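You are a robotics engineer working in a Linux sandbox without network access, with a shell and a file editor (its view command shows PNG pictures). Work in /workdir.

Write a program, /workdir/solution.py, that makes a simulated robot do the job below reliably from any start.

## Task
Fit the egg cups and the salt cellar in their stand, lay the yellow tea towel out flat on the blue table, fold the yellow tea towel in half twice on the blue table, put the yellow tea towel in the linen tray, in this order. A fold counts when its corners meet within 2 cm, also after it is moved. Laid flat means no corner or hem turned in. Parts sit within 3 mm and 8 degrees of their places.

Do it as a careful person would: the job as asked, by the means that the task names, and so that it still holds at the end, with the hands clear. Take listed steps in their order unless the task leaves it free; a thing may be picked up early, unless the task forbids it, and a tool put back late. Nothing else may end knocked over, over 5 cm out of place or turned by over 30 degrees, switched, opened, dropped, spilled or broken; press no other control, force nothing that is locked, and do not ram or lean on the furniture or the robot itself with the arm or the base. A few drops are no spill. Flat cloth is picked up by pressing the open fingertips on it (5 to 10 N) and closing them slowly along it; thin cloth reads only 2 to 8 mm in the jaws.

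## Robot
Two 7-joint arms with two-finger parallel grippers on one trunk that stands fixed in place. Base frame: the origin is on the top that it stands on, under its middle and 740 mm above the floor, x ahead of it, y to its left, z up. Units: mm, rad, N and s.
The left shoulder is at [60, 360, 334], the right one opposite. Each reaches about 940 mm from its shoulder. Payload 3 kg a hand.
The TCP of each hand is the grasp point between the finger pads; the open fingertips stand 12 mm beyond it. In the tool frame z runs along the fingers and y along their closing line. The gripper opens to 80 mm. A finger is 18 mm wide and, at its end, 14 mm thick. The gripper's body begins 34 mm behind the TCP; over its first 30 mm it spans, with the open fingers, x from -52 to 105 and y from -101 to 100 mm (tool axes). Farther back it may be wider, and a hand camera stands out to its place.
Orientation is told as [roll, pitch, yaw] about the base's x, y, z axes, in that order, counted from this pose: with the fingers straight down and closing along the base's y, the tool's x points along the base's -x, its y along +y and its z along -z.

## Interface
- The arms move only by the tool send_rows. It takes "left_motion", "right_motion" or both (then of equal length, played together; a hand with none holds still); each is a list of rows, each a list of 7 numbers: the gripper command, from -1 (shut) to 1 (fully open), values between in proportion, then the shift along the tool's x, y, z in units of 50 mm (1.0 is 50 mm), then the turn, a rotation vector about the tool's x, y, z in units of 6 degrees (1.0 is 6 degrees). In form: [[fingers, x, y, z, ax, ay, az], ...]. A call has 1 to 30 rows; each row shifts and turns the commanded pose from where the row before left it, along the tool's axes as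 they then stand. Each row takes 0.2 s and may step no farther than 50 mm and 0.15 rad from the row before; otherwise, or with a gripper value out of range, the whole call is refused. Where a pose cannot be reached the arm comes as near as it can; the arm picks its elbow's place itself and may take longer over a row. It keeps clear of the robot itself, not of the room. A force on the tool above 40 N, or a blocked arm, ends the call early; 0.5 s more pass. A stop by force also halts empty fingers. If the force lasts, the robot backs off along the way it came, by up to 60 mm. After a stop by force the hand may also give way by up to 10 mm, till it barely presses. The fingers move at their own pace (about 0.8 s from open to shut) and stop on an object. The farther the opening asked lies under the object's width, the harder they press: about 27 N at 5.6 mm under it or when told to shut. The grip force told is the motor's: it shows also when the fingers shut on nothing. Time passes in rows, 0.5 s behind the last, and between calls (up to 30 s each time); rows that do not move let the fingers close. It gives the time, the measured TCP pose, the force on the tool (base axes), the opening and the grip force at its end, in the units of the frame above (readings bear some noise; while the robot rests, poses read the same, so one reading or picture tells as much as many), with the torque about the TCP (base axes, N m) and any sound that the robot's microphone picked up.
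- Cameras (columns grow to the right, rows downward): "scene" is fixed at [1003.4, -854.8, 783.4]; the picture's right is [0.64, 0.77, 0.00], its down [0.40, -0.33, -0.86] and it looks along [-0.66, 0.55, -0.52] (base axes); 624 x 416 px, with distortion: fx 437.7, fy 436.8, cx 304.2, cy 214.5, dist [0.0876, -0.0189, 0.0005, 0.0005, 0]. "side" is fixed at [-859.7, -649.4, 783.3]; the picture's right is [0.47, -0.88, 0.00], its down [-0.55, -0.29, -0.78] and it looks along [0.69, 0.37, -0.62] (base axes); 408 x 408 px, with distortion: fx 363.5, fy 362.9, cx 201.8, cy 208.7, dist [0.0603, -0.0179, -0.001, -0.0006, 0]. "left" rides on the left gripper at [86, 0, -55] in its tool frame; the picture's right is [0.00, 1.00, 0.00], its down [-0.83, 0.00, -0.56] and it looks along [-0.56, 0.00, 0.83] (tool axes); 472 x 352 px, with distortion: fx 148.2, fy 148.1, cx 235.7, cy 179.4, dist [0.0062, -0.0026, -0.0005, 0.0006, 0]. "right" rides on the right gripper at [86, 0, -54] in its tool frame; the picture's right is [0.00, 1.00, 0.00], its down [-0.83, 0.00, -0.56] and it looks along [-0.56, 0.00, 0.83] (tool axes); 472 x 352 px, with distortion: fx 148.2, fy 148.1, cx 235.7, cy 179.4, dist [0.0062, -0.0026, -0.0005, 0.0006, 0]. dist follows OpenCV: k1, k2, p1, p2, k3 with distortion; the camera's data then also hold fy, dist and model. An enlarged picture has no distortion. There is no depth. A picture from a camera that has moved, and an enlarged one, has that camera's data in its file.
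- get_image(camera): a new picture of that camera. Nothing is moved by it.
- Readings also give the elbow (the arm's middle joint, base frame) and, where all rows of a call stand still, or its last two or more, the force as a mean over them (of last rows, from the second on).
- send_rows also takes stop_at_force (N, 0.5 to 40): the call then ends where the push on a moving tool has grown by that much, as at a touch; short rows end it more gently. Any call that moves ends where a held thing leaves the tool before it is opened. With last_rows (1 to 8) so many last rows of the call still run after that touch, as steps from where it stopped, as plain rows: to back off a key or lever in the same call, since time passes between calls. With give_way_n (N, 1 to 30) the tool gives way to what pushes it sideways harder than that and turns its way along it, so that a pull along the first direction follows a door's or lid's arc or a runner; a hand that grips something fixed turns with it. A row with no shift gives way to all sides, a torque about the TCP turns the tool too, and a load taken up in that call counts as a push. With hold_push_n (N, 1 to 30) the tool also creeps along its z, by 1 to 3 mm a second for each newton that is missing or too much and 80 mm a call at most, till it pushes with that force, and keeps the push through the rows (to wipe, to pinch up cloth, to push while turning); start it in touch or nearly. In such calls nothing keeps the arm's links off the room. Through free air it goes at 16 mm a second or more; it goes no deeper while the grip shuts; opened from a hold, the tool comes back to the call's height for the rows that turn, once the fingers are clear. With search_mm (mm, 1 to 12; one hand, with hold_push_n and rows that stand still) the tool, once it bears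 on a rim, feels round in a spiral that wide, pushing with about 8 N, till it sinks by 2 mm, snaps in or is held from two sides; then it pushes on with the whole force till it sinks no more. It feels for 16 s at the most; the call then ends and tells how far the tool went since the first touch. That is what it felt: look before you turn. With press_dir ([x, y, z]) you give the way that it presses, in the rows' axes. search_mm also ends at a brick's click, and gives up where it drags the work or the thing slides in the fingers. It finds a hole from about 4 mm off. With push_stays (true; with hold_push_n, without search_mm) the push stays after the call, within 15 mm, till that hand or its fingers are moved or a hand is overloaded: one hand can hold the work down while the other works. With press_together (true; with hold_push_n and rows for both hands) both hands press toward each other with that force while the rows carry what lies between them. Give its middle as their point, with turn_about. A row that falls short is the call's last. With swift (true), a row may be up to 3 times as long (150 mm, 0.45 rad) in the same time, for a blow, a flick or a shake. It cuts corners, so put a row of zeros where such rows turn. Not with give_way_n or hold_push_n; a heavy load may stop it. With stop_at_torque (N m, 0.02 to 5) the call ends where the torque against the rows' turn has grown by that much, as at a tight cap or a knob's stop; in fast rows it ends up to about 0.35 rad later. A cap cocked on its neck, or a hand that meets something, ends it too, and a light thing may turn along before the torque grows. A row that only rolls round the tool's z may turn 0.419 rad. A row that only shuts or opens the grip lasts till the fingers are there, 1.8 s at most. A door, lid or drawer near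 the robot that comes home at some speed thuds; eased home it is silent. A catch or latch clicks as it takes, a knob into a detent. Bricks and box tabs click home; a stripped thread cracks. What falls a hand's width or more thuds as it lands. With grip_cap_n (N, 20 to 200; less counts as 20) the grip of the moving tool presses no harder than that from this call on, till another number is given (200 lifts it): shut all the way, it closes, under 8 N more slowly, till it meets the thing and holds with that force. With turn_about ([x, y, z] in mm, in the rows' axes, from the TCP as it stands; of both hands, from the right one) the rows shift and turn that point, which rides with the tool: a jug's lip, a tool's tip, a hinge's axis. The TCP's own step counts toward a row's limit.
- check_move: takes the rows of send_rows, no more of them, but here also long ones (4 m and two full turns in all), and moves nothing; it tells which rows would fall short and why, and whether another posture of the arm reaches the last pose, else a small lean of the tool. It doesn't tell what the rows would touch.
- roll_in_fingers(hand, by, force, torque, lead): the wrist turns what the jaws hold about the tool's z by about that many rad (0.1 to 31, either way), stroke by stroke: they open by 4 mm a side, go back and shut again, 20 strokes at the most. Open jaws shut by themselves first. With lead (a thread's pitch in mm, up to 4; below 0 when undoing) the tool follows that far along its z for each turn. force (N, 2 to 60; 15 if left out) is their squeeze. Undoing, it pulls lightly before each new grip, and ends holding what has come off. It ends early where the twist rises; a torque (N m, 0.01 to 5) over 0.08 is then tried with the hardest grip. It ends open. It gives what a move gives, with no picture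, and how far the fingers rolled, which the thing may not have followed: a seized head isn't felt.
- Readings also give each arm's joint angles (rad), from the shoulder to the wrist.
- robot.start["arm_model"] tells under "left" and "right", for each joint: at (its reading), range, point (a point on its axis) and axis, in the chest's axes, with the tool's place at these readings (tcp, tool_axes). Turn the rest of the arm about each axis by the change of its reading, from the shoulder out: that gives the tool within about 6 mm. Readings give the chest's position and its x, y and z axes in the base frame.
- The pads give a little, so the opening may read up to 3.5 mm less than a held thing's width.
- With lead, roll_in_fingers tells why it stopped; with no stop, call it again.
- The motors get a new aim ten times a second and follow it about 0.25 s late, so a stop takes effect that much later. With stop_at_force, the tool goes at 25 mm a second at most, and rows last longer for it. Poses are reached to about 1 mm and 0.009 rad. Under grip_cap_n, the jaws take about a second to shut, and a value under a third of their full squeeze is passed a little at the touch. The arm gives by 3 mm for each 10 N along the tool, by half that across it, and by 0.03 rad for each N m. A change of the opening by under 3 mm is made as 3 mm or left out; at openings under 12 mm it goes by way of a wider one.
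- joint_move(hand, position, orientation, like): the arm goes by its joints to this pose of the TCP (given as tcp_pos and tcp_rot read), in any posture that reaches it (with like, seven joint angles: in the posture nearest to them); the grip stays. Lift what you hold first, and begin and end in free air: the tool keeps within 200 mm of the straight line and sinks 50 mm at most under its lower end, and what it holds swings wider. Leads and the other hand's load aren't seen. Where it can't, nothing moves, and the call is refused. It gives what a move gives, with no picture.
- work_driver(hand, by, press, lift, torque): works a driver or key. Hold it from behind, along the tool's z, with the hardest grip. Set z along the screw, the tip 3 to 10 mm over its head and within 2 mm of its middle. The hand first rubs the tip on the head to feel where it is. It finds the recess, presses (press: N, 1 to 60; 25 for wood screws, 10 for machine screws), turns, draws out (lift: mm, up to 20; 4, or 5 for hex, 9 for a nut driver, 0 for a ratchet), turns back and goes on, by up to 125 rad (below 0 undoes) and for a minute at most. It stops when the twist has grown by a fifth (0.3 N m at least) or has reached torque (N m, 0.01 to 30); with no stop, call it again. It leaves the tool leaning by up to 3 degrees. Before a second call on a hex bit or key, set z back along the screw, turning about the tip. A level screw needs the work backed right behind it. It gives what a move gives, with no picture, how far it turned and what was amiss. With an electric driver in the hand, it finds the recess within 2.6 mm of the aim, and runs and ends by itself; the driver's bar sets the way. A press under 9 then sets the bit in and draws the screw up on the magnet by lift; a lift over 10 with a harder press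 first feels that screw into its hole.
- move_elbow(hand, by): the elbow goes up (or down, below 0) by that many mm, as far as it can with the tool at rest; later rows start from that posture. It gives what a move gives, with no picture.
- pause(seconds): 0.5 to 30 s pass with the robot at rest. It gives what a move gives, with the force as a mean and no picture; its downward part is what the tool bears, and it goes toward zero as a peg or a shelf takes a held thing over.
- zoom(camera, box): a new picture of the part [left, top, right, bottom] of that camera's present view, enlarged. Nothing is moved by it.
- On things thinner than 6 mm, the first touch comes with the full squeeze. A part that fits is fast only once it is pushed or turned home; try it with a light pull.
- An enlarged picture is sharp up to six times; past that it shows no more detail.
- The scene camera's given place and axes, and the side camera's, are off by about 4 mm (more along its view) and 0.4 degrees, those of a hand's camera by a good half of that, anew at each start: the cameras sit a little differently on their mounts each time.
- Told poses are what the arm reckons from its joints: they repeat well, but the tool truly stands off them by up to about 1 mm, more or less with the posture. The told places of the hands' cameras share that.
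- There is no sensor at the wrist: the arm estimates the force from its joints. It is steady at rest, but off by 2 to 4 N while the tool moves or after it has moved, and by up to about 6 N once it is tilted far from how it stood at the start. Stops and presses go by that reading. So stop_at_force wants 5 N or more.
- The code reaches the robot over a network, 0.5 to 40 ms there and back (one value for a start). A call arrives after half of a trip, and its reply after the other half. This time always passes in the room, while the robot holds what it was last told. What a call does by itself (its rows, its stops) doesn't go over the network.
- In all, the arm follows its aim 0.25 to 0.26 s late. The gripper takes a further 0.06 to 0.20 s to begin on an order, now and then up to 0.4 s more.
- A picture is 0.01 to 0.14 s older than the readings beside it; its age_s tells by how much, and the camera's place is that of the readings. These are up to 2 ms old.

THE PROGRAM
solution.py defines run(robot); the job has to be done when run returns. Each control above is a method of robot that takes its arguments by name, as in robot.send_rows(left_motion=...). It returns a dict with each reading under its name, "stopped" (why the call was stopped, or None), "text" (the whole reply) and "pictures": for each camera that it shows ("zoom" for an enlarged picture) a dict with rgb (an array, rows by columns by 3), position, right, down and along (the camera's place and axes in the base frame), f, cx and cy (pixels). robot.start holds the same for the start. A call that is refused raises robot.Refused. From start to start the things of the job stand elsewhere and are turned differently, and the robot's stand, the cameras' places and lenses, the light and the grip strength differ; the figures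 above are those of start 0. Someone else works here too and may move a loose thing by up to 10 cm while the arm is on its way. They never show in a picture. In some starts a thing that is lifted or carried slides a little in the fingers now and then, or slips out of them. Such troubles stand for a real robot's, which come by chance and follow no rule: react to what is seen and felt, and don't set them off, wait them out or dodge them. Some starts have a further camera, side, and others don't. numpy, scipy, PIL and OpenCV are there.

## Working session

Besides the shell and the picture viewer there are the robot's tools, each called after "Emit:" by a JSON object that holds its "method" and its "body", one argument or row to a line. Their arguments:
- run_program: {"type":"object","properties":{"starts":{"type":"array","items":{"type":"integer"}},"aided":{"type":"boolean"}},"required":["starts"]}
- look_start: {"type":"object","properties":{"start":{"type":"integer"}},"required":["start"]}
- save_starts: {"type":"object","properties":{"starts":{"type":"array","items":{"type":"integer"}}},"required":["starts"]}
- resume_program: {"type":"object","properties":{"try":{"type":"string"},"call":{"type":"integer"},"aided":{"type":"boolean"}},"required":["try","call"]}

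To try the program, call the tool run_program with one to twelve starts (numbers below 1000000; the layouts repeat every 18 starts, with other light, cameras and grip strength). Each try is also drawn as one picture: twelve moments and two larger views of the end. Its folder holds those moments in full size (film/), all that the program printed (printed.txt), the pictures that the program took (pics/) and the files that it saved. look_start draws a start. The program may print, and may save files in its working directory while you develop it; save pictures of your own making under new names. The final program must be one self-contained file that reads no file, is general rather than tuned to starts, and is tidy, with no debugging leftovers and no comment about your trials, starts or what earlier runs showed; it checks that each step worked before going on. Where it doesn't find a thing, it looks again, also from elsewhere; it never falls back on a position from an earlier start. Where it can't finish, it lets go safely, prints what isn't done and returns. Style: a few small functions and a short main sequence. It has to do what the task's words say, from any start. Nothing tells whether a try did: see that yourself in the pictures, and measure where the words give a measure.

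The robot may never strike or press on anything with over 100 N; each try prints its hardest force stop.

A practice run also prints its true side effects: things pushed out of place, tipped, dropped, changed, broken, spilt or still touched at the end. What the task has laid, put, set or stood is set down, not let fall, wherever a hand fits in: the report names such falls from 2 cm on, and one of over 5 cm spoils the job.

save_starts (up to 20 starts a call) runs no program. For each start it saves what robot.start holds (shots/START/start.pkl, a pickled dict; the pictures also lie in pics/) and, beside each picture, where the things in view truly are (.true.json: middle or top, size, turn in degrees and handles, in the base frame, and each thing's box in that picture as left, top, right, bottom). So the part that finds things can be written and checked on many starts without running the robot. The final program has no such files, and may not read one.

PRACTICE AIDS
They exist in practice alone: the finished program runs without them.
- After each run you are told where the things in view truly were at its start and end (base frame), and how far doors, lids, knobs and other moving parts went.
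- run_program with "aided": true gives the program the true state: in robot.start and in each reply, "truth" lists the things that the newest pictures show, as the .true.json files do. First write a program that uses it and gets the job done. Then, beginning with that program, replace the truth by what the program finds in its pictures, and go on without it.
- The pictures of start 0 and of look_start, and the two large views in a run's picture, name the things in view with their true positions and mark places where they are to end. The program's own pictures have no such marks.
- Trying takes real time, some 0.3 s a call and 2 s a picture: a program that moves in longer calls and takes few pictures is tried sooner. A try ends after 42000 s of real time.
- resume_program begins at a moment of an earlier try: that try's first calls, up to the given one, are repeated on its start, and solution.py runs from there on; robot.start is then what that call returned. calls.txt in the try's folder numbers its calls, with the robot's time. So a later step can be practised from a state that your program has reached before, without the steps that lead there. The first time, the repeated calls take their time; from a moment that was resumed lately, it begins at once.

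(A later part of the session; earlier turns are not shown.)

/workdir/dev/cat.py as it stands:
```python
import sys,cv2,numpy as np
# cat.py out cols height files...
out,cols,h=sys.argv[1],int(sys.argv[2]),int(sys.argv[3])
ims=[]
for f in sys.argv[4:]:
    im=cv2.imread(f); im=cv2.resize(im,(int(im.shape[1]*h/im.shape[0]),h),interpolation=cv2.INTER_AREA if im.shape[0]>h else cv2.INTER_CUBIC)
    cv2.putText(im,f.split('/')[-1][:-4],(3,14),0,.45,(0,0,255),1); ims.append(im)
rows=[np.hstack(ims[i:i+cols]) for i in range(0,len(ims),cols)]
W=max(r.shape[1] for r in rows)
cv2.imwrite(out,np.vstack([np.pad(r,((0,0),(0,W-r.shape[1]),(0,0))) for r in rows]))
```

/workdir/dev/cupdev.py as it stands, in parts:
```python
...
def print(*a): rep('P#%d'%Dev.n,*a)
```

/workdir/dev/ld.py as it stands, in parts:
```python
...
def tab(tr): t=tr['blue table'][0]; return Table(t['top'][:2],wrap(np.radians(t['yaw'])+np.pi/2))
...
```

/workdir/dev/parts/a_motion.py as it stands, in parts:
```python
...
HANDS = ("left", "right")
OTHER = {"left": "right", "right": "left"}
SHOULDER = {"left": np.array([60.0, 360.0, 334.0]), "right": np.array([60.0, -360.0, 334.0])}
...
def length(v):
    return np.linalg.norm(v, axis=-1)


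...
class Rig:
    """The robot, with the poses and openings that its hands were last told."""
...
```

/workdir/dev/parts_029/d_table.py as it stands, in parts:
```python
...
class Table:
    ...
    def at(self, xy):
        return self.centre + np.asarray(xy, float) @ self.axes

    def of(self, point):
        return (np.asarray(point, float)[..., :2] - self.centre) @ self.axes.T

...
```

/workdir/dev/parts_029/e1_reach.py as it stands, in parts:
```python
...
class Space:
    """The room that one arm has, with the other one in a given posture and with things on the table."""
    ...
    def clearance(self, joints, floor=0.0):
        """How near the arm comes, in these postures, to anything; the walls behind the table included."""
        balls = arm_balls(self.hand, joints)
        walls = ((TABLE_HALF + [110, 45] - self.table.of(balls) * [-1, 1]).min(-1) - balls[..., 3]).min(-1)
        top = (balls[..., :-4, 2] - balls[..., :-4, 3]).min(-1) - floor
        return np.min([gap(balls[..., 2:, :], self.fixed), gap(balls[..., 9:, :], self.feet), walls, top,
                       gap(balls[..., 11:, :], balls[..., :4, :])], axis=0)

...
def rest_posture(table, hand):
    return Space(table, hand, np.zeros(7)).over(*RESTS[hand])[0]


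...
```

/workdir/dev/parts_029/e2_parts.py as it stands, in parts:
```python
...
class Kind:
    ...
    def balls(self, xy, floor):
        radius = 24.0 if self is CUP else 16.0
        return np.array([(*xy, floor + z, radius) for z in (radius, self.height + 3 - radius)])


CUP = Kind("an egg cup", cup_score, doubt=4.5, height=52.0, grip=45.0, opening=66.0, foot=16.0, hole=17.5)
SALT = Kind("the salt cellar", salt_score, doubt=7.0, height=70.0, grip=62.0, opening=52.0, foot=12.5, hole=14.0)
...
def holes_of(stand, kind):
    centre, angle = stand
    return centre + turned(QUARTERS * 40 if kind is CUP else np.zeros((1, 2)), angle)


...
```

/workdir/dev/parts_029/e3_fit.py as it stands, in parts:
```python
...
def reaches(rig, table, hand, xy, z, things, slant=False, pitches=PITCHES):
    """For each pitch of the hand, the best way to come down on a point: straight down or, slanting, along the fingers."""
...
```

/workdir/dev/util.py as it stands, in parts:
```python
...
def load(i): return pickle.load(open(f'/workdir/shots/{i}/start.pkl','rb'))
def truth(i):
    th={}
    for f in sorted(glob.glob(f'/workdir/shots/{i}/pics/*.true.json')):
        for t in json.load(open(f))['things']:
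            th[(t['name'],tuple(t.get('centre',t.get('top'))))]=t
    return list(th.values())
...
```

```bash
cd /workdir/dev; for f in build.sh devlib.py cupdev.py clothdev.py e25.py resume.py m1.py mock.py rp.sh lg.sh; do echo "#### $f"; cat $f; done
```

```text
#### build.sh
#!/bin/bash
cd /workdir/dev; cat parts/*.py devlib.py "$@" > ../solution.py; python3 -m py_compile ../solution.py; date
#### devlib.py

# ======================= development only
import os, time, builtins, traceback, pickle
np.set_printoptions(precision=1, suppress=True, linewidth=200, formatter={'float': lambda v: '%.1f' % v, 'int': lambda v: '%d' % v})
def log(*a):
    with open('log.txt', 'a') as f: builtins.print(*a, file=f)
def rep(*a):
    log('REP',*a)
    with open('rep.txt','a') as f: builtins.print(*a,file=f)
def S(a): return str(np.round(np.asarray(a,float)).astype(int).tolist()).replace(' ','')
try: START = int(os.getcwd().split('start')[-1])
except Exception: START = 0
VAR = START // 18
class Dev:
    truth = {}; n = 0; t0 = time.time(); k = 0; tag = ''; table = None; cams = {}
def note_truth(r):
    for name in {t['name'] for t in r.get('truth') or []}:
        Dev.truth[name] = [t for t in r['truth'] if t['name'] == name]
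_call = Rig.call
def dev_call(self, name, **k):
    t = time.time(); r = _call(self, name, **k); note_truth(r); Dev.n += 1
    if name == 'check_move':
        if 'short' in r['text']: log('#%d' % Dev.n, 'check', r['text'][:260].replace('\n', ' | '))
    elif name in ('zoom','get_image'):
        p=next(iter(r['pictures'].values())) if name=='get_image' else r['pictures']['zoom']; Dev.k+=1; f='s%02d_%s_%s'%(Dev.k,Dev.tag,k['camera'][0])
        cv2.imwrite(f+'.png',np.ascontiguousarray(p['rgb'][:,:,::-1])); log('#%d'%Dev.n,f)
        pickle.dump(({a:b for a,b in p.items() if a!='rgb'},{a:b for a,b in self.state.items() if a not in('pictures','truth')},dict(Dev.truth)),open(f+'.pkl','wb'))
    elif 'left_tcp_pos' in r:
        hs = [h for h in HANDS if h + '_motion' in k or k.get('hand') == h] or list(HANDS); T=Dev.table
        def P(h):
            m=self.measured(h); return np.r_[T.of(m),m[2],np.degrees(m[3]-T.angle),np.degrees(m[4:]@T.axes.T)] if T else np.r_[m[:3],np.degrees(m[3:])]
        log('#%d' % Dev.n, name[:9], 't', r['t'], *['%s %s F%s w%s/%s q%s e%s' % (h[0], P(h), S(r[h + '_wrist_force']), r[h + '_width'], r[h + '_grip_force'], str([round(v, 2) for v in r[h + '_joint angles']]).replace(' ', ''), S(r[h + '_elbow'])) for h in hs],
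            (r['stopped'] or '')[:90], *[(a, r[a]) for a in r if 'short' in a or 'sound' in a or 'heard' in a])
        if r['stopped'] and 'its limit' in r['stopped']: rep('!%s #%d'%(r['stopped'].split(' at ')[1][:5],Dev.n),Dev.tag)
    return r
Rig.call = dev_call
def snap(rig, tag, xy=(190,100), z=0, r=380, cam='scene'):
    old=Dev.tag; Dev.tag=tag
    if cam not in Dev.cams: Dev.cams[cam] = rig.robot.start['pictures'].get(cam) or rig.call('get_image', camera=cam)['pictures'][cam]
    p = Dev.cams[cam]; d = np.r_[Dev.table.at(xy),z] - p['position']; z = d @ p['along']; u = p['f'] * (d @ p['right']) / z + p['cx']; v = p['f'] * (d @ p['down']) / z + p['cy']; w = p['f'] * r / z
    H, W = p['rgb'].shape[:2]; w=min(w,W/2); u=np.clip(u,w,W-w); v=np.clip(v,w*H/W,H-w*H/W)
    rig.call('zoom', camera=cam, box=[float(u - w), float(v - w * H / W), float(u + w), float(v + w * H / W)]); Dev.tag=old
def guarded(f):
    def run(robot):
        note_truth(robot.start)
        try: f(robot)
        except Exception as e:
            log(traceback.format_exc()); rep('EXC #%d'%Dev.n, repr(e)[:150], [x.name for x in traceback.extract_tb(e.__traceback__)][2:])
        log('REAL', int(time.time() - Dev.t0))
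    return run
def true_table():
    t=Dev.truth['blue table'][0]; Dev.table=Table(t['top'][:2],wrap(np.radians(t['yaw'])+np.pi/2)); return Dev.table
def tw(): return Dev.truth['yellow tea towel'][0]
def tc(): c=np.array(tw()['own_corners']); return np.c_[Dev.table.of(c),c[:,2]]
def tell(tag,*more):
    if 'yellow tea towel' not in Dev.truth: return rep(tag,*more)
    c=tc(); rep(tag,'#%d'%Dev.n,tw()['lies_open'],'top',int(tw()['top_z']),S([length(c[i]-c[i-1]) for i in range(4)]),*more); log('corners',S(c))
def gaps(): c=tc(); return S([length(c[i]-c[j]) for i,j in((0,3),(1,2),(0,1),(2,3),(0,2),(1,3))])
def watch(name,after=None):
    f=globals()[name]
    def g(*a,**k):
        old=Dev.tag; Dev.tag=name if name not in('survey','towel_on_table','pinch','stretch') else old; log('>>',name)
        try: r=f(*a,**k)
        finally: Dev.tag=old
        if after: after(r,*a,**k)
        return r
    globals()[name]=g
#### cupdev.py
def truth_of(kind): return np.array([t['centre'] for t in Dev.truth['banded egg cup' if kind is CUP else 'blue salt cellar']])
def true_stand(): t=Dev.truth['egg cup stand'][0]; return np.array(t['centre'][:2]),np.radians(t['yaw'])
def perr(kind,xy): P=truth_of(kind)[:,:2]; return (nearest(P,xy)-xy)
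def F1(a): return str(np.round(np.asarray(a,float),1).tolist()).replace(' ','')
def w_sp(st,rig,T,*a):
    rep('survey #%d t%d'%(Dev.n,rig.state['t']),st.whole,'stand',S(st.stand[0]-true_stand()[0]),'seated',len(st.seated),'loose',*['%s%d'%('c' if p.kind is CUP else 's',length(perr(p.kind,p.xy))) for p in st.loose])
watch('survey_parts',w_sp)
watch('look_closely',lambda r,rig,h,p,reach: log('close',F1(perr(p.kind,r)),F1(r-p.xy)))
watch('take_part',lambda r,rig,p,re: log('took',re.hand,'cost',int(re.cost),'w',rig.width(re.hand)))
watch('round_edge',lambda r,v,g,reach,z,rad,*a: log('edge',rad,F1(r-g),'true',F1(nearest(holes_of(true_stand(),CUP if rad>15 else SALT),r)-r if z==STAND_TOP else perr(CUP if rad>15 else SALT,r))))
watch('refit_stand',lambda r,rig,h,st: log('refit',F1(st.stand[0]-true_stand()[0]),F1(np.degrees(wrap(st.stand[1]-true_stand()[1],0,np.pi/2)))))
def w_seat(r,rig,st,kind,re):
    P=truth_of(kind); k=np.argmin(length(P[:,:2]-re.low[:2])); rep('seat #%d'%Dev.n,re.hand[0],'p%.1f'%length(re.low[4:]),len(st.seated),'off %.0f z%d'%(length(holes_of(true_stand(),kind)-P[k,:2]).min(),P[k,2]))
watch('seat_part',w_seat)
watch('set_down',lambda r,rig,h,kind,low: rep('set_down #%d'%Dev.n,h[0],S(Dev.table.of(low))))
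watch('ease_stand',lambda r,rig,T,st: log("eased",T.eased))
watch('move_part'); watch('choose_reaches',lambda r,*a: log('options',[(t.hand[0],round(length(t.low[4:]),1),int(t.cost),int(p.cost),d) for t,p,d in r[:8]]))
watch('travel',lambda r,*a: r or log('NO WAY'))
def print(*a): rep('P#%d'%Dev.n,*a)
#### clothdev.py
def true_tray(T):
    t=Dev.truth['linen tray inside'][0]; return np.r_[T.of(t['top']),wrap(np.radians(t['yaw'])-T.angle+np.pi/2,T.tray[1] if T.tray else 0,np.pi)]
def w_survey(p,rig,T,hands=HANDS,*a,**k):
    c=tc()
    if len(hands)==2: tell('sv','A%.2f'%(p.area/TOWEL.prod()),S(p.size),'mis%d'%p.misfit(p.size),'err',S([length(c[:,:2]-x).min() for x in p.corners]))
watch('survey',w_survey)
watch('pinch',lambda r,rig,T,spots,*a,**k: rep('pinch',Dev.tag,*[h[0]+str(rig.width(h)) for h in spots]))
watch('stretch',lambda r,*a: rep('span',int(r)))
watch('pinch_tip',lambda r,rig,T,h,p,tip,*a: log('tip',S(tip),'err',int(length(tc()[:,:2]-tip).min())))
watch('see_tray',lambda r,rig,T: log('tray',S(np.r_[T.tray]*[1,1,57.3]),'err',F1((np.r_[T.tray]-true_tray(T))*[1,1,57.3])))
watch('slide_tray',lambda r,rig,T,*a: rep('tray #%d'%Dev.n,S(true_tray(T)*[1,1,57.3])))
watch('release_fold',lambda r,rig,T: None)
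watch('fold',lambda r,*a: rep('FOLD',gaps()))
watch('load_tray',lambda r,rig,T,p: (snap(rig,'loaded',T.tray[0],0,220),tell('LOADED',gaps())))
for n in 'fetch_towel hold_diagonal hold_long_edge lay_out pinch_corners pinch_middle pinch_fold lay_hanging'.split(): watch(n)
watch('flatten',lambda r,rig,*a: snap(rig,'flat'))
_ft=find_table
def find_table(rig): Dev.table=_ft(rig); return Dev.table
#### e25.py
_smooth=smooth_out
def smooth_out(rig,T,way):
    V=START%3; w=way@T.axes
    if V==0: return _smooth(rig,T,way)
    rig.move({h:[np.r_[rig.aim[h][:2],tip_drop(rig.aim[h])+3,rig.aim[h][3:]]] for h in HANDS},step=3.)
    if V==1:
        rig.jaws({h:[0,0,0,14,22,30,38,46,54,54] for h in HANDS},dict.fromkeys(HANDS,w/2),hold_push_n=4.)
    else:
        rig.grip(HANDS,30.)
        rig.move({h:[rig.aim[h]]*4+[shifted(rig.aim[h],*(-w*14)),shifted(rig.aim[h],*(w*18))] for h in HANDS},step=7.,hold_push_n=4.)
    rig.aim.update({h:rig.measured(h) for h in HANDS}); rig.rise(HANDS,30)
def fold_towel(rig, table):
    for i in range(2):
        try:
            patch = flatten(rig, table, *find_towel(rig, table))
            return fold(rig, table, fold(rig, table, patch, 1), 2)
        except Trouble as trouble:
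            print(trouble,gaps()); snap(rig,'trouble'); let_go(rig, table)
            if 'meet' in str(trouble): break
    raise Trouble("the towel is not folded")
@guarded
def run(robot):
    rig=Rig(robot)
    try: do_job(rig); snap(rig,'end',Dev.table.tray[0],0,220); tell('END',gaps())
    finally: rep('t',int(rig.state['t']))
#### resume.py
def variant():
    try:
        f='/workdir/dev/var.txt'; v=open(f).read().split('\n'); open(f,'w').write('\n'.join(v[1:])); rep('VAR',v[0]); return eval('dict(%s)'%v[0])
    except Exception as e: rep('novar',repr(e)); return {}
def resumed(robot):
    rig=Rig(robot); L=START%18
    T=Dev.table=Table((210,-100),0) if L in(2,4,6,8,11,13,16,17) else Table((290,134),-np.pi/4) if L in(0,5,7,15) else Table((290,205),-np.pi/4)
    P=robot.start.setdefault('pictures',{})
    for c in('scene','left','right'):
        if c not in P: P[c]=rig.call('get_image',camera=c)['pictures'][c]
    r=true_tray(T); T.tray=(r[:2],r[2]); T.stand=true_stand(); rig.opening={h:0. if rig.state[h+'_grip_force']>5 else rig.width(h) for h in HANDS}
    return rig,T
#### m1.py
def see_tray(rig,T): hover(rig,T,'left',np.maximum(T.tray[0],(120,0)),350,-np.pi/2)
def P(c,s):
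    g=lattice((-160,-330),(374,560),2.); return Patch(g,inside(g,np.array(c),0,np.array(s)/2)>0,np.zeros(g.shape[:2]+(3,)))
@guarded
def run(robot):
    global towel_on_table
    rig=Rig(robot); T=find_table(rig); T.stand=true_stand(); home=np.r_[T.tray]; rep(S(home*[1,1,57.3])); rest(rig,T,'left')
    slide_tray(rig,T,TRAY_ASIDE); towel_on_table=lambda *a: P((190,100),(350,505)); p=survey(rig,T)
    if VAR:
        rest(rig,T,'left'); fetch_towel(rig,T); survey(rig,T); hold_long_edge(rig,T,hold_diagonal(rig,T,p,(1,.25))); lay_out(rig,T,True); survey(rig,T)
    towel_on_table=lambda *a: P((245,100),(252,350)); p=fold(rig,T,p,1)
    towel_on_table=lambda *a: P((283,100),(175,252)); p=fold(rig,T,p,2)
    load_tray(rig,T,p); slide_tray(rig,T,(160.,250.,home[2]),home); rest(rig,T,'left')
#### mock.py
import sys,os,shutil,pickle,numpy as np,cv2
sys.path.insert(0,'/workdir/dev'); import util
from scipy.spatial.transform import Rotation as R
i=int(sys.argv[1]); d='/tmp/mock_start%d'%i; shutil.rmtree(d,ignore_errors=True); os.makedirs(d); os.chdir(d)
G={}; exec(compile(open('/workdir/solution.py').read(),'solution.py','exec'),G)
class Robot:
    class Refused(Exception): pass
    def __init__(s):
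        s.start=util.load(i%18); s.truth=s.start['truth']=util.truth(i%18); s.st={k:v for k,v in s.start.items() if k not in('pictures','arm_model')}; s.st['text']=''; s.st['stopped']=None
        t=[x for x in s.truth if x['name']=='blue table'][0]; s.T=G['Table'](t['top'][:2],G['wrap'](np.radians(t['yaw'])+np.pi/2)); s.worst=0
    def ax(s,h): return R.from_euler('xyz',s.st[h+'_tcp_rot']).as_matrix()@G['DOWN']
    def put(s,h,p,A):
        s.st[h+'_tcp_pos']=list(p); s.st[h+'_tcp_rot']=list(R.from_matrix(A@G['DOWN']).as_euler('xyz'))
        lean=G['unit'](A[:2,2])*np.arctan2(np.hypot(*A[:2,2]),-A[2,2]); tw=G['axes_of'](G['pose']((0,0),0,0,lean)).T@A; P=np.r_[p,np.arctan2(tw[0,1],tw[0,0]),lean]
        Q=G['postures'](h,P,np.linspace(-3.6,2.05,400)); Q=Q[((Q>G['JOINT_LOW'])&(Q<G['JOINT_HIGH'])).all(1)]
        if not len(Q): print('UNREACHABLE',G['Dev'].n,G['Dev'].tag,h,s.T.of(p).round(),P[2:].round(2)); return
        q=Q[np.argmin(((Q-s.st[h+'_joint angles'])**2).sum(1)+.02*Q[:,2]**2)]; s.st[h+'_joint angles']=list(q); s.st[h+'_elbow']=list(G['arm_balls'](h,q)[5:7,:3].mean(0))
    def send_rows(s,**k):
        n=0
        for j in range(30):
            for h in G['HANDS']:
                rows=k.get(h+'_motion',[]); assert len(rows)<=30; n=max(n,len(rows))
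                if j<len(rows):
                    r=rows[j]; A=s.ax(h); assert np.linalg.norm(r[1:4])<=1.0001 and np.linalg.norm(r[4:])*np.radians(6)<=.1501 and abs(r[0])<=1,r
                    s.put(h,s.st[h+'_tcp_pos']+A@r[1:4]*50,A@R.from_rotvec(np.array(r[4:])*np.radians(6)).as_matrix()); s.st[h+'_width']=max(2.5,(r[0]+1)*40); s.st[h+'_grip_force']=25.*(r[0]==-1)
            if j<n:
                g=G['gap'](*[G['arm_balls'](h,s.st[h+'_joint angles']) for h in G['HANDS']]); m=min(G['gap'](G['arm_balls'](h,s.st[h+'_joint angles']),G['MAST_BALLS']) for h in G['HANDS'])
                if min(g,m)<10 and j%3==0: print('CLOSE',G['Dev'].n,G['Dev'].tag,int(g),int(m))
        s.st['t']=round(s.st['t']+.2*n+.5,1); return dict(s.st)
    def joint_move(s,hand,position,orientation,like=None):
        s.st[hand+"_joint angles"]=like
        s.put(hand,np.array(position),R.from_euler("xyz",orientation).as_matrix()@G["DOWN"]); s.st[hand+"_joint angles"]=like; return dict(s.st)
    def move_elbow(s,**k): return dict(s.st)
    pause=move_elbow
    def check_move(s,**k): return {'text':'ok'}
    def zoom(s,camera,box): return {'pictures':{'zoom':s.get_image(camera)['pictures'][camera]},'truth':s.truth}
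    def get_image(s,camera):
        p=dict(s.start['pictures'][camera])
        if camera in G['HANDS']:
            A=s.ax(camera); p['position']=s.st[camera+'_tcp_pos']+A@G['CAMERA_PLACE']; p['right'],p['down'],p['along']=G['CAMERA_AXES']@A.T
            x,y=np.meshgrid((np.arange(472)-p['cx'])/p['f'],(np.arange(352)-p['cy'])/p['f']); ray=x[...,None]*p['right']+y[...,None]*p['down']+p['along']
            X=s.T.of(p['position']-ray*p['position'][2]/np.minimum(ray[...,2:],-1e-3)); im=np.zeros((352,472,3),np.uint8); im[:]=(130,150,170); im[X[...,1]<-640]=(220,170,120)
            im[(abs(X-[190,100])<[175,252]).all(-1)|(abs(X-[0,-800])<[70,100]).all(-1)]=(230,200,70); p['rgb']=im
        return {'pictures':{camera:p},'truth':s.truth}
r=Robot(); G['run'](r); print('t',r.st['t']); os.system('tail -%s rep.txt; grep -A25 Traceback log.txt'%(sys.argv[2] if len(sys.argv)>2 else 5))
#### rp.sh
#!/bin/bash
# rp.sh run exclude-regex : compact reports
for s in $(ls -d /workdir/runs/$1_start* | sort -V); do echo "== ${s##*start}: $(grep -vE "${2:-^ZZZ}" $s/rep.txt | sed -E "s/Looking again, because //; s/Beginning again with the towel, because //; s/pinch pinch_/p_/; s/pinch fetch_towel/p_fetch/; s/'g', //g; s/ True stand/ /" | cut -c1-${3:-150} | tr '\n' ';')"; done
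#### lg.sh
#!/bin/bash
# lg.sh rundir from-line-regex : short log
grep -v '^  ' /workdir/runs/$1/log.txt | sed -E 's/ q\[[^]]*\] e\[[^]]*\]//g; s/send_rows/rows/; s/\.0([] ,])/\1/g; s/ -0([] ,])/ 0\1/g' | awk "/$2/{f=1} f" | cut -c1-${3:-250}
```

```bash
cd /workdir/dev; cat util.py ld.py; ./rp.sh 029 'pinch|sv |span|tray' 110 | cut -c1-1200; grep -n -B3 -A3 'options \[\]' ../runs/029_start110/log.txt | cut -c1-220 | head -30
```

```text
import pickle, numpy as np, cv2, json, glob
def load(i): return pickle.load(open(f'/workdir/shots/{i}/start.pkl','rb'))
def truth(i):
    th={}
    for f in sorted(glob.glob(f'/workdir/shots/{i}/pics/*.true.json')):
        for t in json.load(open(f))['things']:
            th[(t['name'],tuple(t.get('centre',t.get('top'))))]=t
    return list(th.values())
def project(p,X):
    X=np.asarray(X,float)-np.asarray(p['position'])
    z=X@np.asarray(p['along']); z=np.where(z>1,z,np.nan)
    x=X@np.asarray(p['right'])/z; y=X@np.asarray(p['down'])/z
    d=p.get('dist')
    if d is not None:
        r2=x*x+y*y; r2=np.where(r2>6,np.nan,r2); k=1+d[0]*r2+d[1]*r2*r2+d[4]*r2**3
        x,y=x*k+2*d[2]*x*y+d[3]*(r2+2*x*x),y*k+d[2]*(r2+2*y*y)+2*d[3]*x*y
    return np.stack([p['f']*x+p['cx'],p.get('fy',p['f'])*y+p['cy']],-1)
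def ortho(p,x0,x1,y0,y1,res,z=0):
    # picture: up = +x, left = +y
    xs=np.arange(x1,x0,-res); ys=np.arange(y1,y0,-res)
    X,Y=np.meshgrid(xs,ys,indexing='ij')
    uv=np.nan_to_num(project(p,np.stack([X,Y,X*0+z],-1)),nan=-99).astype(np.float32)
    return cv2.remap(p['rgb'],uv[...,0],uv[...,1],cv2.INTER_LINEAR)
def loadpic(f):
    p=json.load(open(f[:-4]+'.json')); p['rgb']=cv2.imread(f)[:,:,::-1].copy(); return p
import glob,pickle,json,sys
for _f in sorted(glob.glob('/workdir/dev/parts/*.py')): exec(compile(open(_f).read(),_f,'exec'))
np.set_printoptions(precision=2,suppress=True,linewidth=200)
def tile(ims,cols,out='/workdir/dev/v.png'):
    H=max(i.shape[0] for i in ims); W=max(i.shape[1] for i in ims); ims=[np.pad(i if i.ndim==3 else np.dstack([i]*3),((0,H-i.shape[0]+2),(0,W-i.shape[1]+2),(0,0))) for i in ims]
    ims+=[ims[0]*0]*(-len(ims)%cols); cv2.imwrite(out,np.vstack([np.hstack(ims[i:i+cols]) for i in range(0,len(ims),cols)])[:,:,::-1].astype(np.uint8))
def rgb_of(c):
    l,w,y=np.moveaxis(c,-1,0); g=l+y/3; r=l-y/6+w/2; b=l-y/6-w/2
    return np.clip(np.exp(np.dstack([r,g,b]))-6,0,255).astype(np.uint8)
def tab(tr): t=tr['blue table'][0]; return Table(t['top'][:2],wrap(np.radians(t['yaw'])+np.pi/2))
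def loadv(f):
    p,st,tr=pickle.load(open(f[:-4]+'.pkl','rb'))
    if 'rgb' not in p: p['rgb']=cv2.imread(f[:-4]+'.png')[:,:,::-1].copy()
    return View(p,st,{'l':'left','r':'right'}.get(f[-5],'right' if 'heap' in f else None)),st,tr
== 108: survey #3 t10  [-3,1] seated 0 loose c1 c0 c2 c1 s1;!40 N  #10 ease_stand;set_down #30 l [160,30];set_down #45 l [290,30];set_down #60 l [140,-190];set_down #83 l [140,-189];P#83 the arm cannot bring an egg cup to its place;survey #92 t152  [-3,0] seated 0 loose c1 c6 c2 c17 s3;seat #139 l p0.4 1 off 2 z34;seat #158 l p0.2 2 off 1 z34;seat #179 l p0.2 3 off 1 z34;seat #200 l p0.0 4 off 1 z34;seat #233 l p0.0 5 off 0 z43;survey #236 t318  [-2,1] seated 5 loose;!60 N  #383 lay_out;P#383 stopped in row 7 (left hand): the force on the tool passed its limit at 60 N (the readings are from afte;P#451 the hands do not hold the long edge of the towel [348,371,280,353,518,431];t 717;EXC #455 Trouble('the towel is not folded') ['do_job', 'fold_towel'];
== 109: survey #8 t22  [-2,2] seated 0 loose c2 c1 c1 c3 s5;set_down #26 l [210,-10];seat #57 l p0.4 1 off 1 z34;seat #78 l p0.4 2 off 1 z34;set_down #97 r [300,-110];seat #118 l p0.0 3 off 1 z34;seat #139 l p0.0 4 off 1 z34;seat #160 l p0.2 5 off 0 z43;survey #164 t241  [-3,0] seated 5 loose;P#243 stopped in row 3 (left hand): the force on the tool passed its limit at 53 N (the readings are from afte;P#254 a hand cannot get to its place [480,422,346,259,619,183];t 414;EXC #256 Trouble('the towel is not folded') ['do_job', 'fold_towel'];
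== 110: survey #3 t7  [2,-1] seated 0 loose c2 c1 c2 c3 s2;seat #34 r p0.4 1 off 1 z34;seat #53 r p0.4 2 off 0 z34;seat #73 r p0.0 3 off 1 z34;set_down #88 l [200,-50];seat #109 r p0.0 4 off 1 z34;P#109 no arm can get at the salt cellar;survey #111 t128  [2,-2] seated 4 loose s1;P#111 no arm can get at the salt cellar;survey #115 t136  [2,-1] seated 4 loose s1;P#115 no arm can get at the salt cellar;survey #119 t145  [2,-1] seated 4 loose s1;P#119 no arm can get at the salt cellar;survey #121 t150  [3,0] seated 4 loose s3;P#121 no arm can get at the salt cellar;survey #123 t153  [3,0] seated 4 loose s3;P#123 no arm can get at the salt cellar;survey #127 t161  [3,0] seated 4 loose s2;P#127 no arm can get at the salt cellar;survey #131 t171  [3,0] seated 4 loose s3;t 171;EXC #131 Trouble('not all the parts sit in their stand') ['do_job', 'fill_stand'];
== 111: survey #3 t10  [-3,-1] seated 0 loose c1 c2 c0 c1 s2;seat #39 l p0.2 1 off 1 z34;seat #60 l p0.4 2 off 1 z34;seat #81 l p0.4 3 off 1 z34;P#88 the fingers met something on their way to an egg cup;survey #95 t130  [-1,0] seated 3 loose c3 s2;seat #129 r p0.2 4 off 1 z34;seat #151 l p0.2 5 off 1 z43;survey #154 t208  [0,0] seated 5 loose;P#255 the towel is not to be seen [314,122,162,280,93,319];FOLD [6,6,353,352,359,346];P#457 the corners of the folded towel do not meet [4,47,16,51,54,13];t 795;EXC #459 Trouble('the towel is not folded') ['do_job', 'fold_towel'];
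== 112: survey #3 t8  [-2,-1] seated 0 loose c0 c0 c1 c1 s1;seat #22 r p0.4 1 off 1 z34;seat #56 r p0.2 2 off 1 z34;seat #79 r p0.2 3 off 1 z34;P#86 the part is not in the fingers;survey #88 t104  [-1,-1] seated 3 loose c1 s2;seat #109 r p0.2 4 off 1 z34;seat #128 r p0.2 5 off 0 z43;survey #130 t148  [0,0] seated 4 loose s20;set_down #152 r [238,-434];P#152 a hand cannot get to its place;survey #156 t178  [-1,0] seated 4 loose s18;set_down #178 r [233,-424];P#178 a hand cannot get to its place;survey #180 t207  [-1,-2] seated 4 loose s3;P#187 the part is not in the fingers;survey #189 t221  [-1,-1] seated 4 loose s5;P#196 the part is not in the fingers;survey #200 t239  [0,-2] seated 4 loose s14;P#207 the part is not in the fingers;survey #211 t261  [0,-3] seated 4 loose s15;t 261;EXC #211 Trouble('not all the parts sit in their stand') ['do_job', 'fill_stand'];
== 113: survey #3 t10  [-3,1] seated 0 loose c1 c3 c1 c2 s3;seat #35 l p0.2 1 off 1 z34;seat #55 l p0.2 2 off 1 z34;seat #80 l p0.2 3 off 2 z34;seat #111 l p0.4 4 off 2 z34;set_down #127 r [200,-50];seat #149 l p0.0 5 off 1 z43;survey #152 t196  [-2,0] seated 5 loose;P#361 the towel does not lie flat [511,499,306,320,609,579];FOLD [34,11,354,354,344,363];P#510 the corners of the folded towel do not meet [210,197,42,21,232,176];t 910;EXC #512 Trouble('the towel is not folded') ['do_job', 'fold_towel'];
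== 114: survey #3 t8  [4,-3] seated 0 loose c3 c4 c2 c5 s4;seat #34 r p0.4 1 off 1 z34;seat #69 r p0.4 2 off 1 z34;seat #101 r p0.4 3 off 1 z34;seat #134 r p0.2 4 off 2 z34;seat #155 r p0.2 5 off 0 z43;survey #157 t160  [3,-3] seated 5 loose;P#280 stopped in row 3 (left hand): the force on the tool passed its limit at 40 N (the readings are from afte;P#377 the towel does not lie flat [502,479,339,332,545,235];t 586;EXC #379 Trouble('the towel is not folded') ['do_job', 'fold_towel'];
== 115: survey #3 t10  [-1,-3] seated 0 loose c1 c1 c0 c0 s3;seat #36 l p0.2 1 off 1 z34;seat #56 l p0.2 2 off 1 z34;seat #76 l p0.0 3 off 1 z34;seat #99 l p0.4 4 off 1 z34;seat #119 l p0.0 5 off 0 z43;survey #122 t150  [-1,-4] seated 5 loose;FOLD [3,8,355,349,349,355];P#347 the corners of the folded towel do not meet [171,243,47,31,199,216];t 579;EXC #349 Trouble('the towel is not folded') ['do_job', 'fold_towel'];
== 116: survey #5 t13  [-2,2] seated 0 loose c2 c2 c2 c4 s3;seat #38 r p0.4 1 off 1 z34;seat #70 r p0.2 2 off 0 z34;seat #90 r p0.0 3 off 1 z34;seat #111 r p0.0 4 off 2 z34;seat #132 r p0.2 5 off 0 z43;survey #134 t146  [-4,2] seated 5 loose;P#208 stopped in row 1 (left hand): the force on the tool passed its limit at 40 N (the readings are from afte;P#238 the towel does not lie flat [496,491,306,333,534,265];t 341;EXC #240 Trouble('the towel is not folded') ['do_job', 'fold_towel'];
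== 117: survey #3 t9  [-3,-1] seated 0 loose c2 c1 c3 c4 s2;seat #34 l p0.4 1 off 1 z34;seat #71 l p0.4 2 off 2 z34;set_down #86 l [200,-50];seat #107 l p0.0 3 off 1 z34;set_down #125 r [200,-50];seat #147 l p0.0 4 off 1 z34;seat #167 l p0.2 5 off 1 z43;survey #170 t230  [-2,0] seated 5 loose;P#259 the towel is not to be seen [102,87,92,98,8,145];P#279 the towel is not to be seen [127,125,127,102,182,142];t 459;EXC #283 Trouble('the towel is not folded') ['do_job', 'fold_towel'];
216-REP seat #109 r p0.0 4 off 1 z34
217->> move_part
218->> choose_reaches
219:options []
220-REP P#109 Looking again, because no arm can get at the salt cellar
221->> survey_parts
222->> travel
--
227-eased 0.0
228->> move_part
229->> choose_reaches
230:options []
231-REP P#111 Looking again, because no arm can get at the salt cellar
232->> survey_parts
233->> travel
--
241-eased 0.0
242->> move_part
243->> choose_reaches
244:options []
245-REP P#115 Looking again, because no arm can get at the salt cellar
246->> survey_parts
247->> travel
--
255-eased 0.0
256->> move_part
257->> choose_reaches
258:options []
259-REP P#119 Looking again, because no arm can get at the salt cellar
260->> survey_parts
```

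```bash
cd /workdir/dev; cat > t17.py <<'E'
exec(open('ld.py').read())
import util
class FakeRobot:
    def __init__(s,st): s.start=st
for L in range(18):
    st=util.load(L); tr={}
    for t in util.truth(L): tr.setdefault(t['name'],[]).append(t)
    T=tab(tr); rig=Rig(FakeRobot(st))
    cups=[np.array(t['centre'][:2]) for t in tr['banded egg cup']]; salt=np.array(tr['blue salt cellar'][0]['centre'][:2])
    s=tr['egg cup stand'][0]; stand=(np.array(s['centre'][:2]),np.radians(s['yaw']))
    things=[CUP.balls(h,8.) for h in holes_of(stand,CUP)]
    out=[]
    for h in HANDS:
        r=reaches(rig,T,h,salt,SALT.grip,things,slant=True); out.append([int(min(x.cost,999)) for x in r])
    print(L,T.of(salt).round(),int(length(salt-SHOULDER['right'][:2])),out)
E
python3 t17.py 2>&1 | tail -20
```

```text
0 [224. -88.] 425 [[0, 3, 3, 7, 6, 12, 10, 30, 13], [1, 6, 3, 8, 6, 12, 9, 29, 12]]
1 [ 176. -132.] 434 [[0, 5, 4, 9, 6, 12, 9, 30, 12], [1, 5, 4, 8, 6, 11, 9, 29, 12]]
2 [ -42. -347.] 138 [[999, 999, 999, 621, 596, 322, 457, 204, 157], [999, 999, 999, 999, 999, 999, 999, 999, 999]]
3 [262. -57.] 506 [[0, 4, 4, 6, 6, 12, 9, 30, 12], [0, 3, 3, 7, 6, 12, 9, 30, 12]]
4 [ 339. -306.] 491 [[999, 999, 999, 999, 999, 999, 999, 999, 999], [0, 3, 3, 8, 6, 12, 9, 29, 12]]
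5 [ -74. -122.] 468 [[999, 26, 29, 29, 31, 17, 11, 31, 13], [0, 5, 3, 8, 7, 12, 11, 29, 13]]
6 [282. -42.] 483 [[0, 3, 3, 6, 6, 10, 10, 30, 13], [0, 4, 3, 9, 6, 12, 9, 29, 12]]
7 [266. -91.] 428 [[0, 3, 3, 7, 6, 12, 10, 30, 13], [1, 6, 3, 9, 6, 12, 9, 29, 12]]
8 [ 128. -366.] 297 [[999, 999, 999, 999, 999, 13, 16, 27, 16], [999, 23, 23, 22, 24, 13, 10, 29, 16]]
9 [ 189. -180.] 384 [[0, 4, 3, 8, 6, 12, 9, 30, 13], [999, 7, 4, 9, 6, 12, 9, 29, 12]]
10 [ 206. -201.] 362 [[0, 3, 4, 7, 6, 13, 9, 30, 12], [999, 20, 18, 9, 7, 12, 10, 29, 12]]
11 [ 210. -137.] 380 [[0, 3, 3, 6, 7, 9, 10, 29, 14], [999, 20, 6, 8, 8, 11, 11, 28, 14]]
12 [ 221. -254.] 308 [[0, 3, 3, 8, 6, 13, 9, 30, 13], [999, 22, 21, 21, 24, 12, 11, 29, 13]]
13 [ 122. -359.] 289 [[999, 999, 999, 74, 122, 12, 16, 27, 15], [999, 23, 22, 23, 29, 12, 10, 28, 13]]
14 [ 250. -283.] 279 [[0, 3, 4, 7, 7, 13, 10, 31, 14], [999, 26, 26, 26, 29, 13, 10, 29, 12]]
15 [ 125. -202.] 316 [[0, 3, 4, 9, 6, 12, 9, 30, 12], [999, 21, 20, 21, 21, 12, 9, 29, 12]]
16 [  23. -383.] 212 [[999, 999, 999, 810, 900, 206, 187, 41, 55], [999, 999, 999, 999, 999, 77, 90, 28, 14]]
17 [ 227. -188.] 383 [[0, 3, 3, 6, 7, 9, 11, 28, 14], [999, 10, 3, 8, 6, 11, 9, 29, 12]]
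```

```bash
cd /workdir/dev; cat > t17.py <<'E'
exec(open('ld.py').read())
import util
class FakeRobot:
    def __init__(s,st): s.start=st
P=np.array([.6,-.6,.8,-.8,1.,-1.,1.2,-1.2,1.35,-1.35])
for L in (2,16):
    st=util.load(L); tr={}
    for t in util.truth(L): tr.setdefault(t['name'],[]).append(t)
    T=tab(tr); rig=Rig(FakeRobot(st))
    cups=[np.array(t['centre'][:2]) for t in tr['banded egg cup']]; salt=np.array(tr['blue salt cellar'][0]['centre'][:2])
    s=tr['egg cup stand'][0]; stand=(np.array(s['centre'][:2]),np.radians(s['yaw']))
    things=[CUP.balls(h,8.) for h in holes_of(stand,CUP)]
    print(T.of(stand[0]),[T.of(c).round() for c in cups])
    for h in HANDS:
        r=reaches(rig,T,h,salt,SALT.grip,things,slant=True,pitches=P)
        for x,p in zip(r,P):
            if x.cost<900: print(L,h,p,int(x.cost),np.degrees(x.low[3]).round(),x.joints, Space(T,h,rest_posture(T,OTHER[h]),things).clearance(x.joints))
    print([ [int(min(x.cost,999)) for x in reaches(rig,T,h,T.at((200,-50)),SALT.grip,things,pitches=P)] for h in HANDS])
E
python3 t17.py 2>&1 | tail -40
```

```text
[ 264. -402.] [array([ 116., -432.]), array([ 321., -219.]), array([ -11., -273.]), array([ 180., -282.])]
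2 left 0.6 322 225.0 [ 0.64  1.17  0.97  1.39 -0.48  0.67 -0.94] -29.497125124874614
2 left -0.6 457 30.0 [ 0.73  1.25  0.97  1.12 -0.38  0.94  1.88] -30.65306220945422
2 left 0.8 204 210.0 [ 0.65  1.28  1.01  1.18 -0.19  0.89 -1.44] 8.218598560172296
2 left -0.8 157 30.0 [ 0.61  1.36  1.12  1.17 -0.35  0.91  1.78] 12.867854291304383
2 left 1.0 121 210.0 [ 0.94  1.06  0.38  1.15  0.8   1.03 -1.94] 43.02096635176545
2 left -1.0 118 30.0 [1.   1.04 0.28 1.15 0.89 1.07 1.17] 43.312832277353294
2 left 1.2 271 210.0 [ 0.85  1.13  0.49  1.12  0.88  1.11 -2.04] 54.272594685577616
2 left -1.2 110 30.0 [0.91 1.11 0.37 1.12 0.99 1.15 1.07] 56.75200852588222
2 left 1.35 407 225.0 [ 0.55  1.14  0.87  1.5   0.98  0.69 -2.24] 42.40071898846425
2 left -1.35 114 30.0 [0.74 1.24 0.66 1.09 0.82 1.13 1.07] 68.60696367277029
2 right 1.0 120 150.0 [-0.93  0.07  0.35  2.65 -0.07  1.42 -3.15] 72.20748246552117
2 right -1.0 19 330.0 [-0.42  0.07 -0.15  2.65 -0.04  1.42 -0.03] 114.71521441299745
2 right 1.2 267 150.0 [-0.66  0.24  0.08  2.51 -0.06  1.59 -3.15] 54.27259468557807
2 right -1.2 19 330.0 [-0.51  0.24 -0.06  2.51 -0.04  1.59 -0.03] 105.15327430990155
2 right 1.35 401 150.0 [-0.62  0.36  0.05  2.42 -0.06  1.72 -3.15] 42.40071898846455
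2 right -1.35 28 330.0 [-0.52  0.36 -0.05  2.42 -0.04  1.72 -0.03] 80.62494609393235
[[11, 9, 31, 13, 121, 17, 270, 20, 405, 29], [10, 10, 28, 13, 117, 17, 267, 19, 401, 28]]
[ 251. -403.] [array([ 101., -371.]), array([ 201., -174.]), array([ 213., -254.]), array([  73., -512.])]
16 left 0.6 206 270.0 [ 0.94  0.96  0.49  1.45 -0.58  0.27  0.07] -20.060622717689412
16 left -0.6 187 75.0 [ 0.74  1.1   0.77  1.37 -0.63  0.42 -3.45] -16.864584321149195
16 left 0.8 41 255.0 [ 0.67  1.1   0.78  1.53 -0.53  0.12 -0.43] 16.833227917563363
16 left -0.8 55 75.0 [ 0.62  1.15  0.84  1.5  -0.73  0.16 -3.45] 24.58151147984958
16 left 1.0 119 270.0 [ 1.04  0.95  0.27  1.65 -0.49 -0.4   0.07] 9.018129181790385
16 left -1.0 21 45.0 [0.69 1.21 0.8  1.17 0.37 0.71 1.47] 59.60100744231556
16 left 1.2 272 240.0 [ 0.53  1.21  0.99  1.47  0.81  0.32 -2.04] 54.27259468557773
16 left -1.2 27 45.0 [0.62 1.28 0.89 1.18 0.54 0.74 1.27] 82.06804087275748
16 left 1.35 407 240.0 [ 1.59  1.03 -0.61  1.47  2.24  1.26 -2.24] 42.40071898846456
16 left -1.35 30 60.0 [ 1.53  0.99 -0.52  1.46  2.18  1.22  0.87] 70.04817336079708
16 right 0.6 77 270.0 [ 1.67  0.25 -1.15  2.94  2.49 -0.5  -0.43] 6.49353514462274
16 right -0.6 90 90.0 [ 1.65  0.23 -1.12  2.94  2.47 -0.5  -3.55] 6.592191835539126
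16 right 0.8 28 150.0 [-0.97  0.06  0.4   2.57 -0.06  1.31 -3.15] 58.09182569501422
16 right -0.8 14 330.0 [-0.43  0.06 -0.15  2.57 -0.03  1.31 -0.03] 95.98233168389453
16 right 1.0 117 150.0 [-0.67  0.23  0.1   2.41 -0.05  1.51 -3.15] 42.342747181200494
16 right -1.0 16 330.0 [-0.51  0.23 -0.06  2.41 -0.03  1.51 -0.03] 83.06440424586685
16 right 1.2 267 150.0 [-0.62  0.38  0.05  2.26 -0.05  1.7  -3.15] 34.03525730051015
16 right -1.2 19 330.0 [-0.52  0.38 -0.04  2.26 -0.03  1.7  -0.03] 69.97570817988297
16 right 1.35 401 150.0 [-0.6   0.5   0.04  2.15 -0.05  1.84 -3.15] 33.88015325572752
16 right -1.35 28 315.0 [-0.81  0.5   0.09  2.16  0.05  1.84  0.07] 70.13471340476094
[[11, 9, 31, 13, 121, 17, 270, 20, 405, 29], [10, 10, 28, 13, 117, 17, 267, 19, 401, 28]]
```

View /workdir/shots/2/pics/000_scene.png

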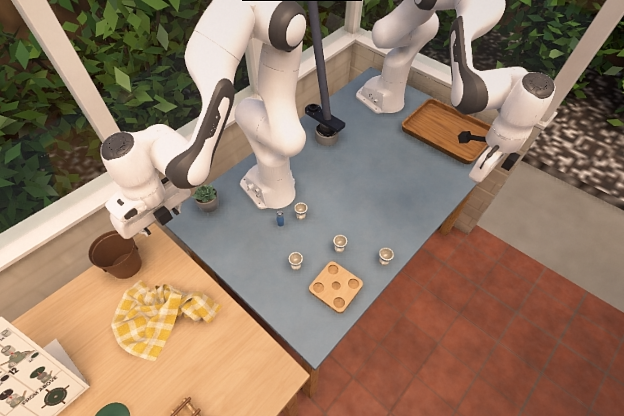

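```bash
cd /workdir/dev; grep -nE '^#[0-9]+ s[0-9]+_' ../runs/029_start112/log.txt | awk -F'[#: ]' '$3>120 && $3<160' | tr '\n' ';'; cat mon.sh; ./lg.sh 029_start112 '#130' 200 | sed -n 1,45p
```

```text
244:#122 s34_seat_part_r;252:#127 s35_refit_stand_r;255:#128 s36_look_closely_r;261:#130 s37_survey_parts_r;272:#133 s38_look_closely_r;283:#140 s39_refit_stand_r;287:#141 s40_seat_part_r;291:#143 s41_seat_part_r;309:#154 s42_survey_parts_r;312:#156 s43_survey_parts_r;323:#159 s44_look_closely_r;#!/bin/bash
# mon.sh cols height files... : montage, or a blank picture
rm -f /workdir/dev/v.png; c=$1; h=$2; shift 2; F=$(ls "$@" 2>/dev/null); [ -n "$F" ] && python3 /workdir/dev/cat.py /workdir/dev/v.png $c $h $F
#130 s37_survey_parts_r
REP survey #130 t148 True stand [0,0] seated 4 loose s20
>> ease_stand
eased 0.0
>> move_part
>> choose_reaches
options [('r', np.float64(0.2), 6, 20, True), ('r', np.float64(0.2), 9, 23, True), ('r', np.float64(0.4), 9, 23, True), ('r', np.float64(0.2), 6, 3, False), ('r', np.float64(0.4), 9, 6, False), ('r', 
>> travel
#131 joint_mov t 153.7 r [251.8 -454.7 157.8 165.2 -11.2 2.7] F[-1,1,2] w34.4/0.1 
>> take_part
>> look_closely
#133 s38_look_closely_r
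close [-4.7,4.3] [2.5,15.8]
#134 rows t 154.9 r [247 -435.9 122.6 165.1 -11.1 3.2] F[-1,1,0] w52.2/0 
#135 rows t 157.2 r [238 -433.6 78 165.1 -11.1 3.2] F[-1,-1,0] w52.2/0 
#136 rows t 158.3 r [237.9 -433.6 78 165.1 -11.1 3.2] F[-1,-1,0] w21.7/41.7 
#137 rows t 159.6 r [251.2 -454.3 158.3 165 -11.2 2.9] F[-2,2,0] w21.7/41.9 
took right cost 6 w 21.7
>> travel
#138 joint_mov t 160.5 r [232.7 -429 149.6 165 -11 2.8] F[-2,1,0] w21.7/41.7 
>> seat_part
>> refit_stand
#140 s39_refit_stand_r
refit [-0.2,-0.6] -0.3
>> round_edge
edge 14 [0.2,0] true [-0.1,0.6]
#141 s40_seat_part_r
>> round_edge
edge 12.5 [-0,0] true [-4.4,1.9]
#142 rows t 162 r [233.5 -430.8 88.1 165 -11 2.8] F[-2,1,0] w21.5/42.1 
#143 s41_seat_part_r
>> round_edge
edge 14 [-1,-0.4] true [0.9,1]
#144 rows t 162.9 r [234.7 -431.9 85.4 165 -11.2 2.8] F[-2,2,9] w21.5/42 
#145 rows t 163.8 r [234.1 -432.2 85.6 165.1 -10.6 3.1] F[0,1,18] w21.5/41.9 
#146 rows t 164.7 r [235 -431.1 84.9 165.2 -11.1 2.8] F[3,3,28] w21.5/42 
>> travel
#147 joint_mov t 165.8 r [252.1 -454 158 164.8 -11.2 3.2] F[-2,1,0] w21.5/42 
>> set_down
#149 rows t 169.1 r [237.6 -434.7 91.6 165.3 -11.1 3] F[-1,1,0] w21.5/42.3 
#150 rows t 170.5 r [238.1 -435.1 85.6 165.3 -11.1 3] F[-2,1,1] w21.5/42 stopped in row 4 (right hand): the force on the tool changed by as much as was asked; the 
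#151 rows t 171.4 r [238.1 -435 85.6 165.3 -11.1 3] F[-2,1,1] w33.4/0.4 
#152 rows t 172.7 r [253.7 -439 165.7 165.3 -10.8 2.9] F[-2,1,0] w33.4/0.1 
REP set_down #152 r [238,-434]
REP P#152 Looking again, because a hand cannot get to its place
```

```bash
cd /workdir/dev; R=../runs/029_start112; ./mon.sh 4 330 $R/s36*.png $R/s37*.png $R/s38*.png $R/s41*.png
```

```text
(no output)
```

View /workdir/dev/v.png

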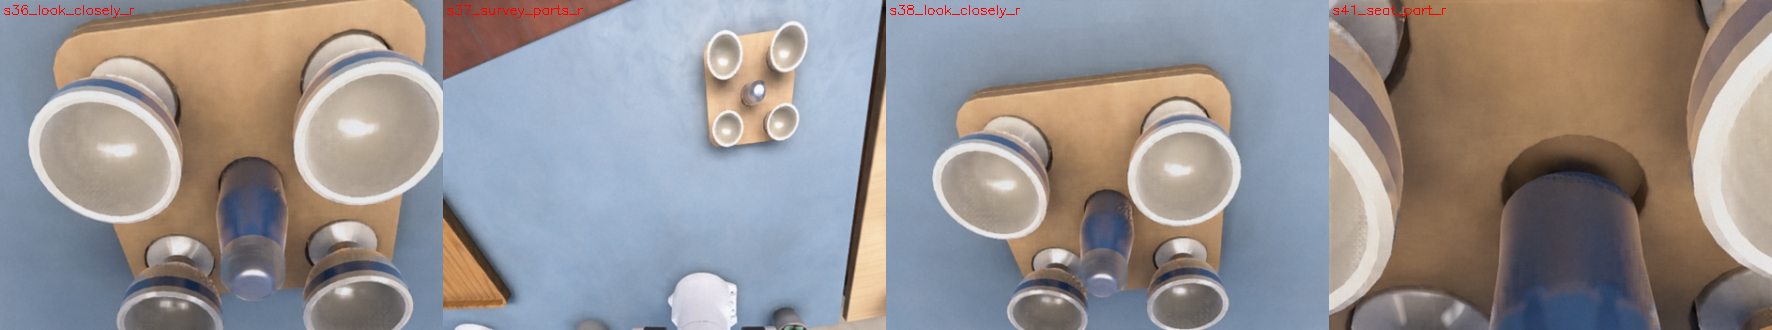

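```bash
cd /workdir/runs; for d in $(ls -d 0[12]*_start*); do f=$d/rep.txt; [ -f $f ] || continue; if grep -q 'seat #' $f; then echo "$d seats=$(grep -c 'seat #' $f) $(grep -E 'P#.*(Looking|not in the)|EXC.*fill_stand' $f | sed -E 's/Looking again, because //' | cut -c1-50 | head -4 | tr '\n' ';')"; fi; done | awk 'length($0)>24' | cut -c1-230; for d in $(ls -d 0[12]*_start*); do grep -l 'seat #' $d/rep.txt 2>/dev/null; done | wc -l
```

```text
028_start1 seats=3 P#57 an egg cup is no longer where it was;P#89 an egg cup is no longer where it was;P#161 an egg cup is no longer where it was;P#215 no arm can get at the salt cellar;
028_start13 seats=5 P#54 the part is not in the fingers;P#130 the arm cannot bring the salt cellar to its ;P#158 the salt cellar is no longer where it was;P#167 the salt cellar is no longer where it was;
028_start2 seats=3 P#44 an egg cup is no longer where it was;P#71 an egg cup is no longer where it was;P#78 an egg cup is no longer where it was;P#85 an egg cup is no longer where it was;
029_start108 seats=5 P#83 the arm cannot bring an egg cup to its place;
029_start110 seats=4 P#109 no arm can get at the salt cellar;P#111 no arm can get at the salt cellar;P#115 no arm can get at the salt cellar;P#119 no arm can get at the salt cellar;
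029_start111 seats=5 P#88 the fingers met something on their way to an ;
029_start112 seats=5 P#86 the part is not in the fingers;P#152 a hand cannot get to its place;P#178 a hand cannot get to its place;P#187 the part is not in the fingers;
13
```

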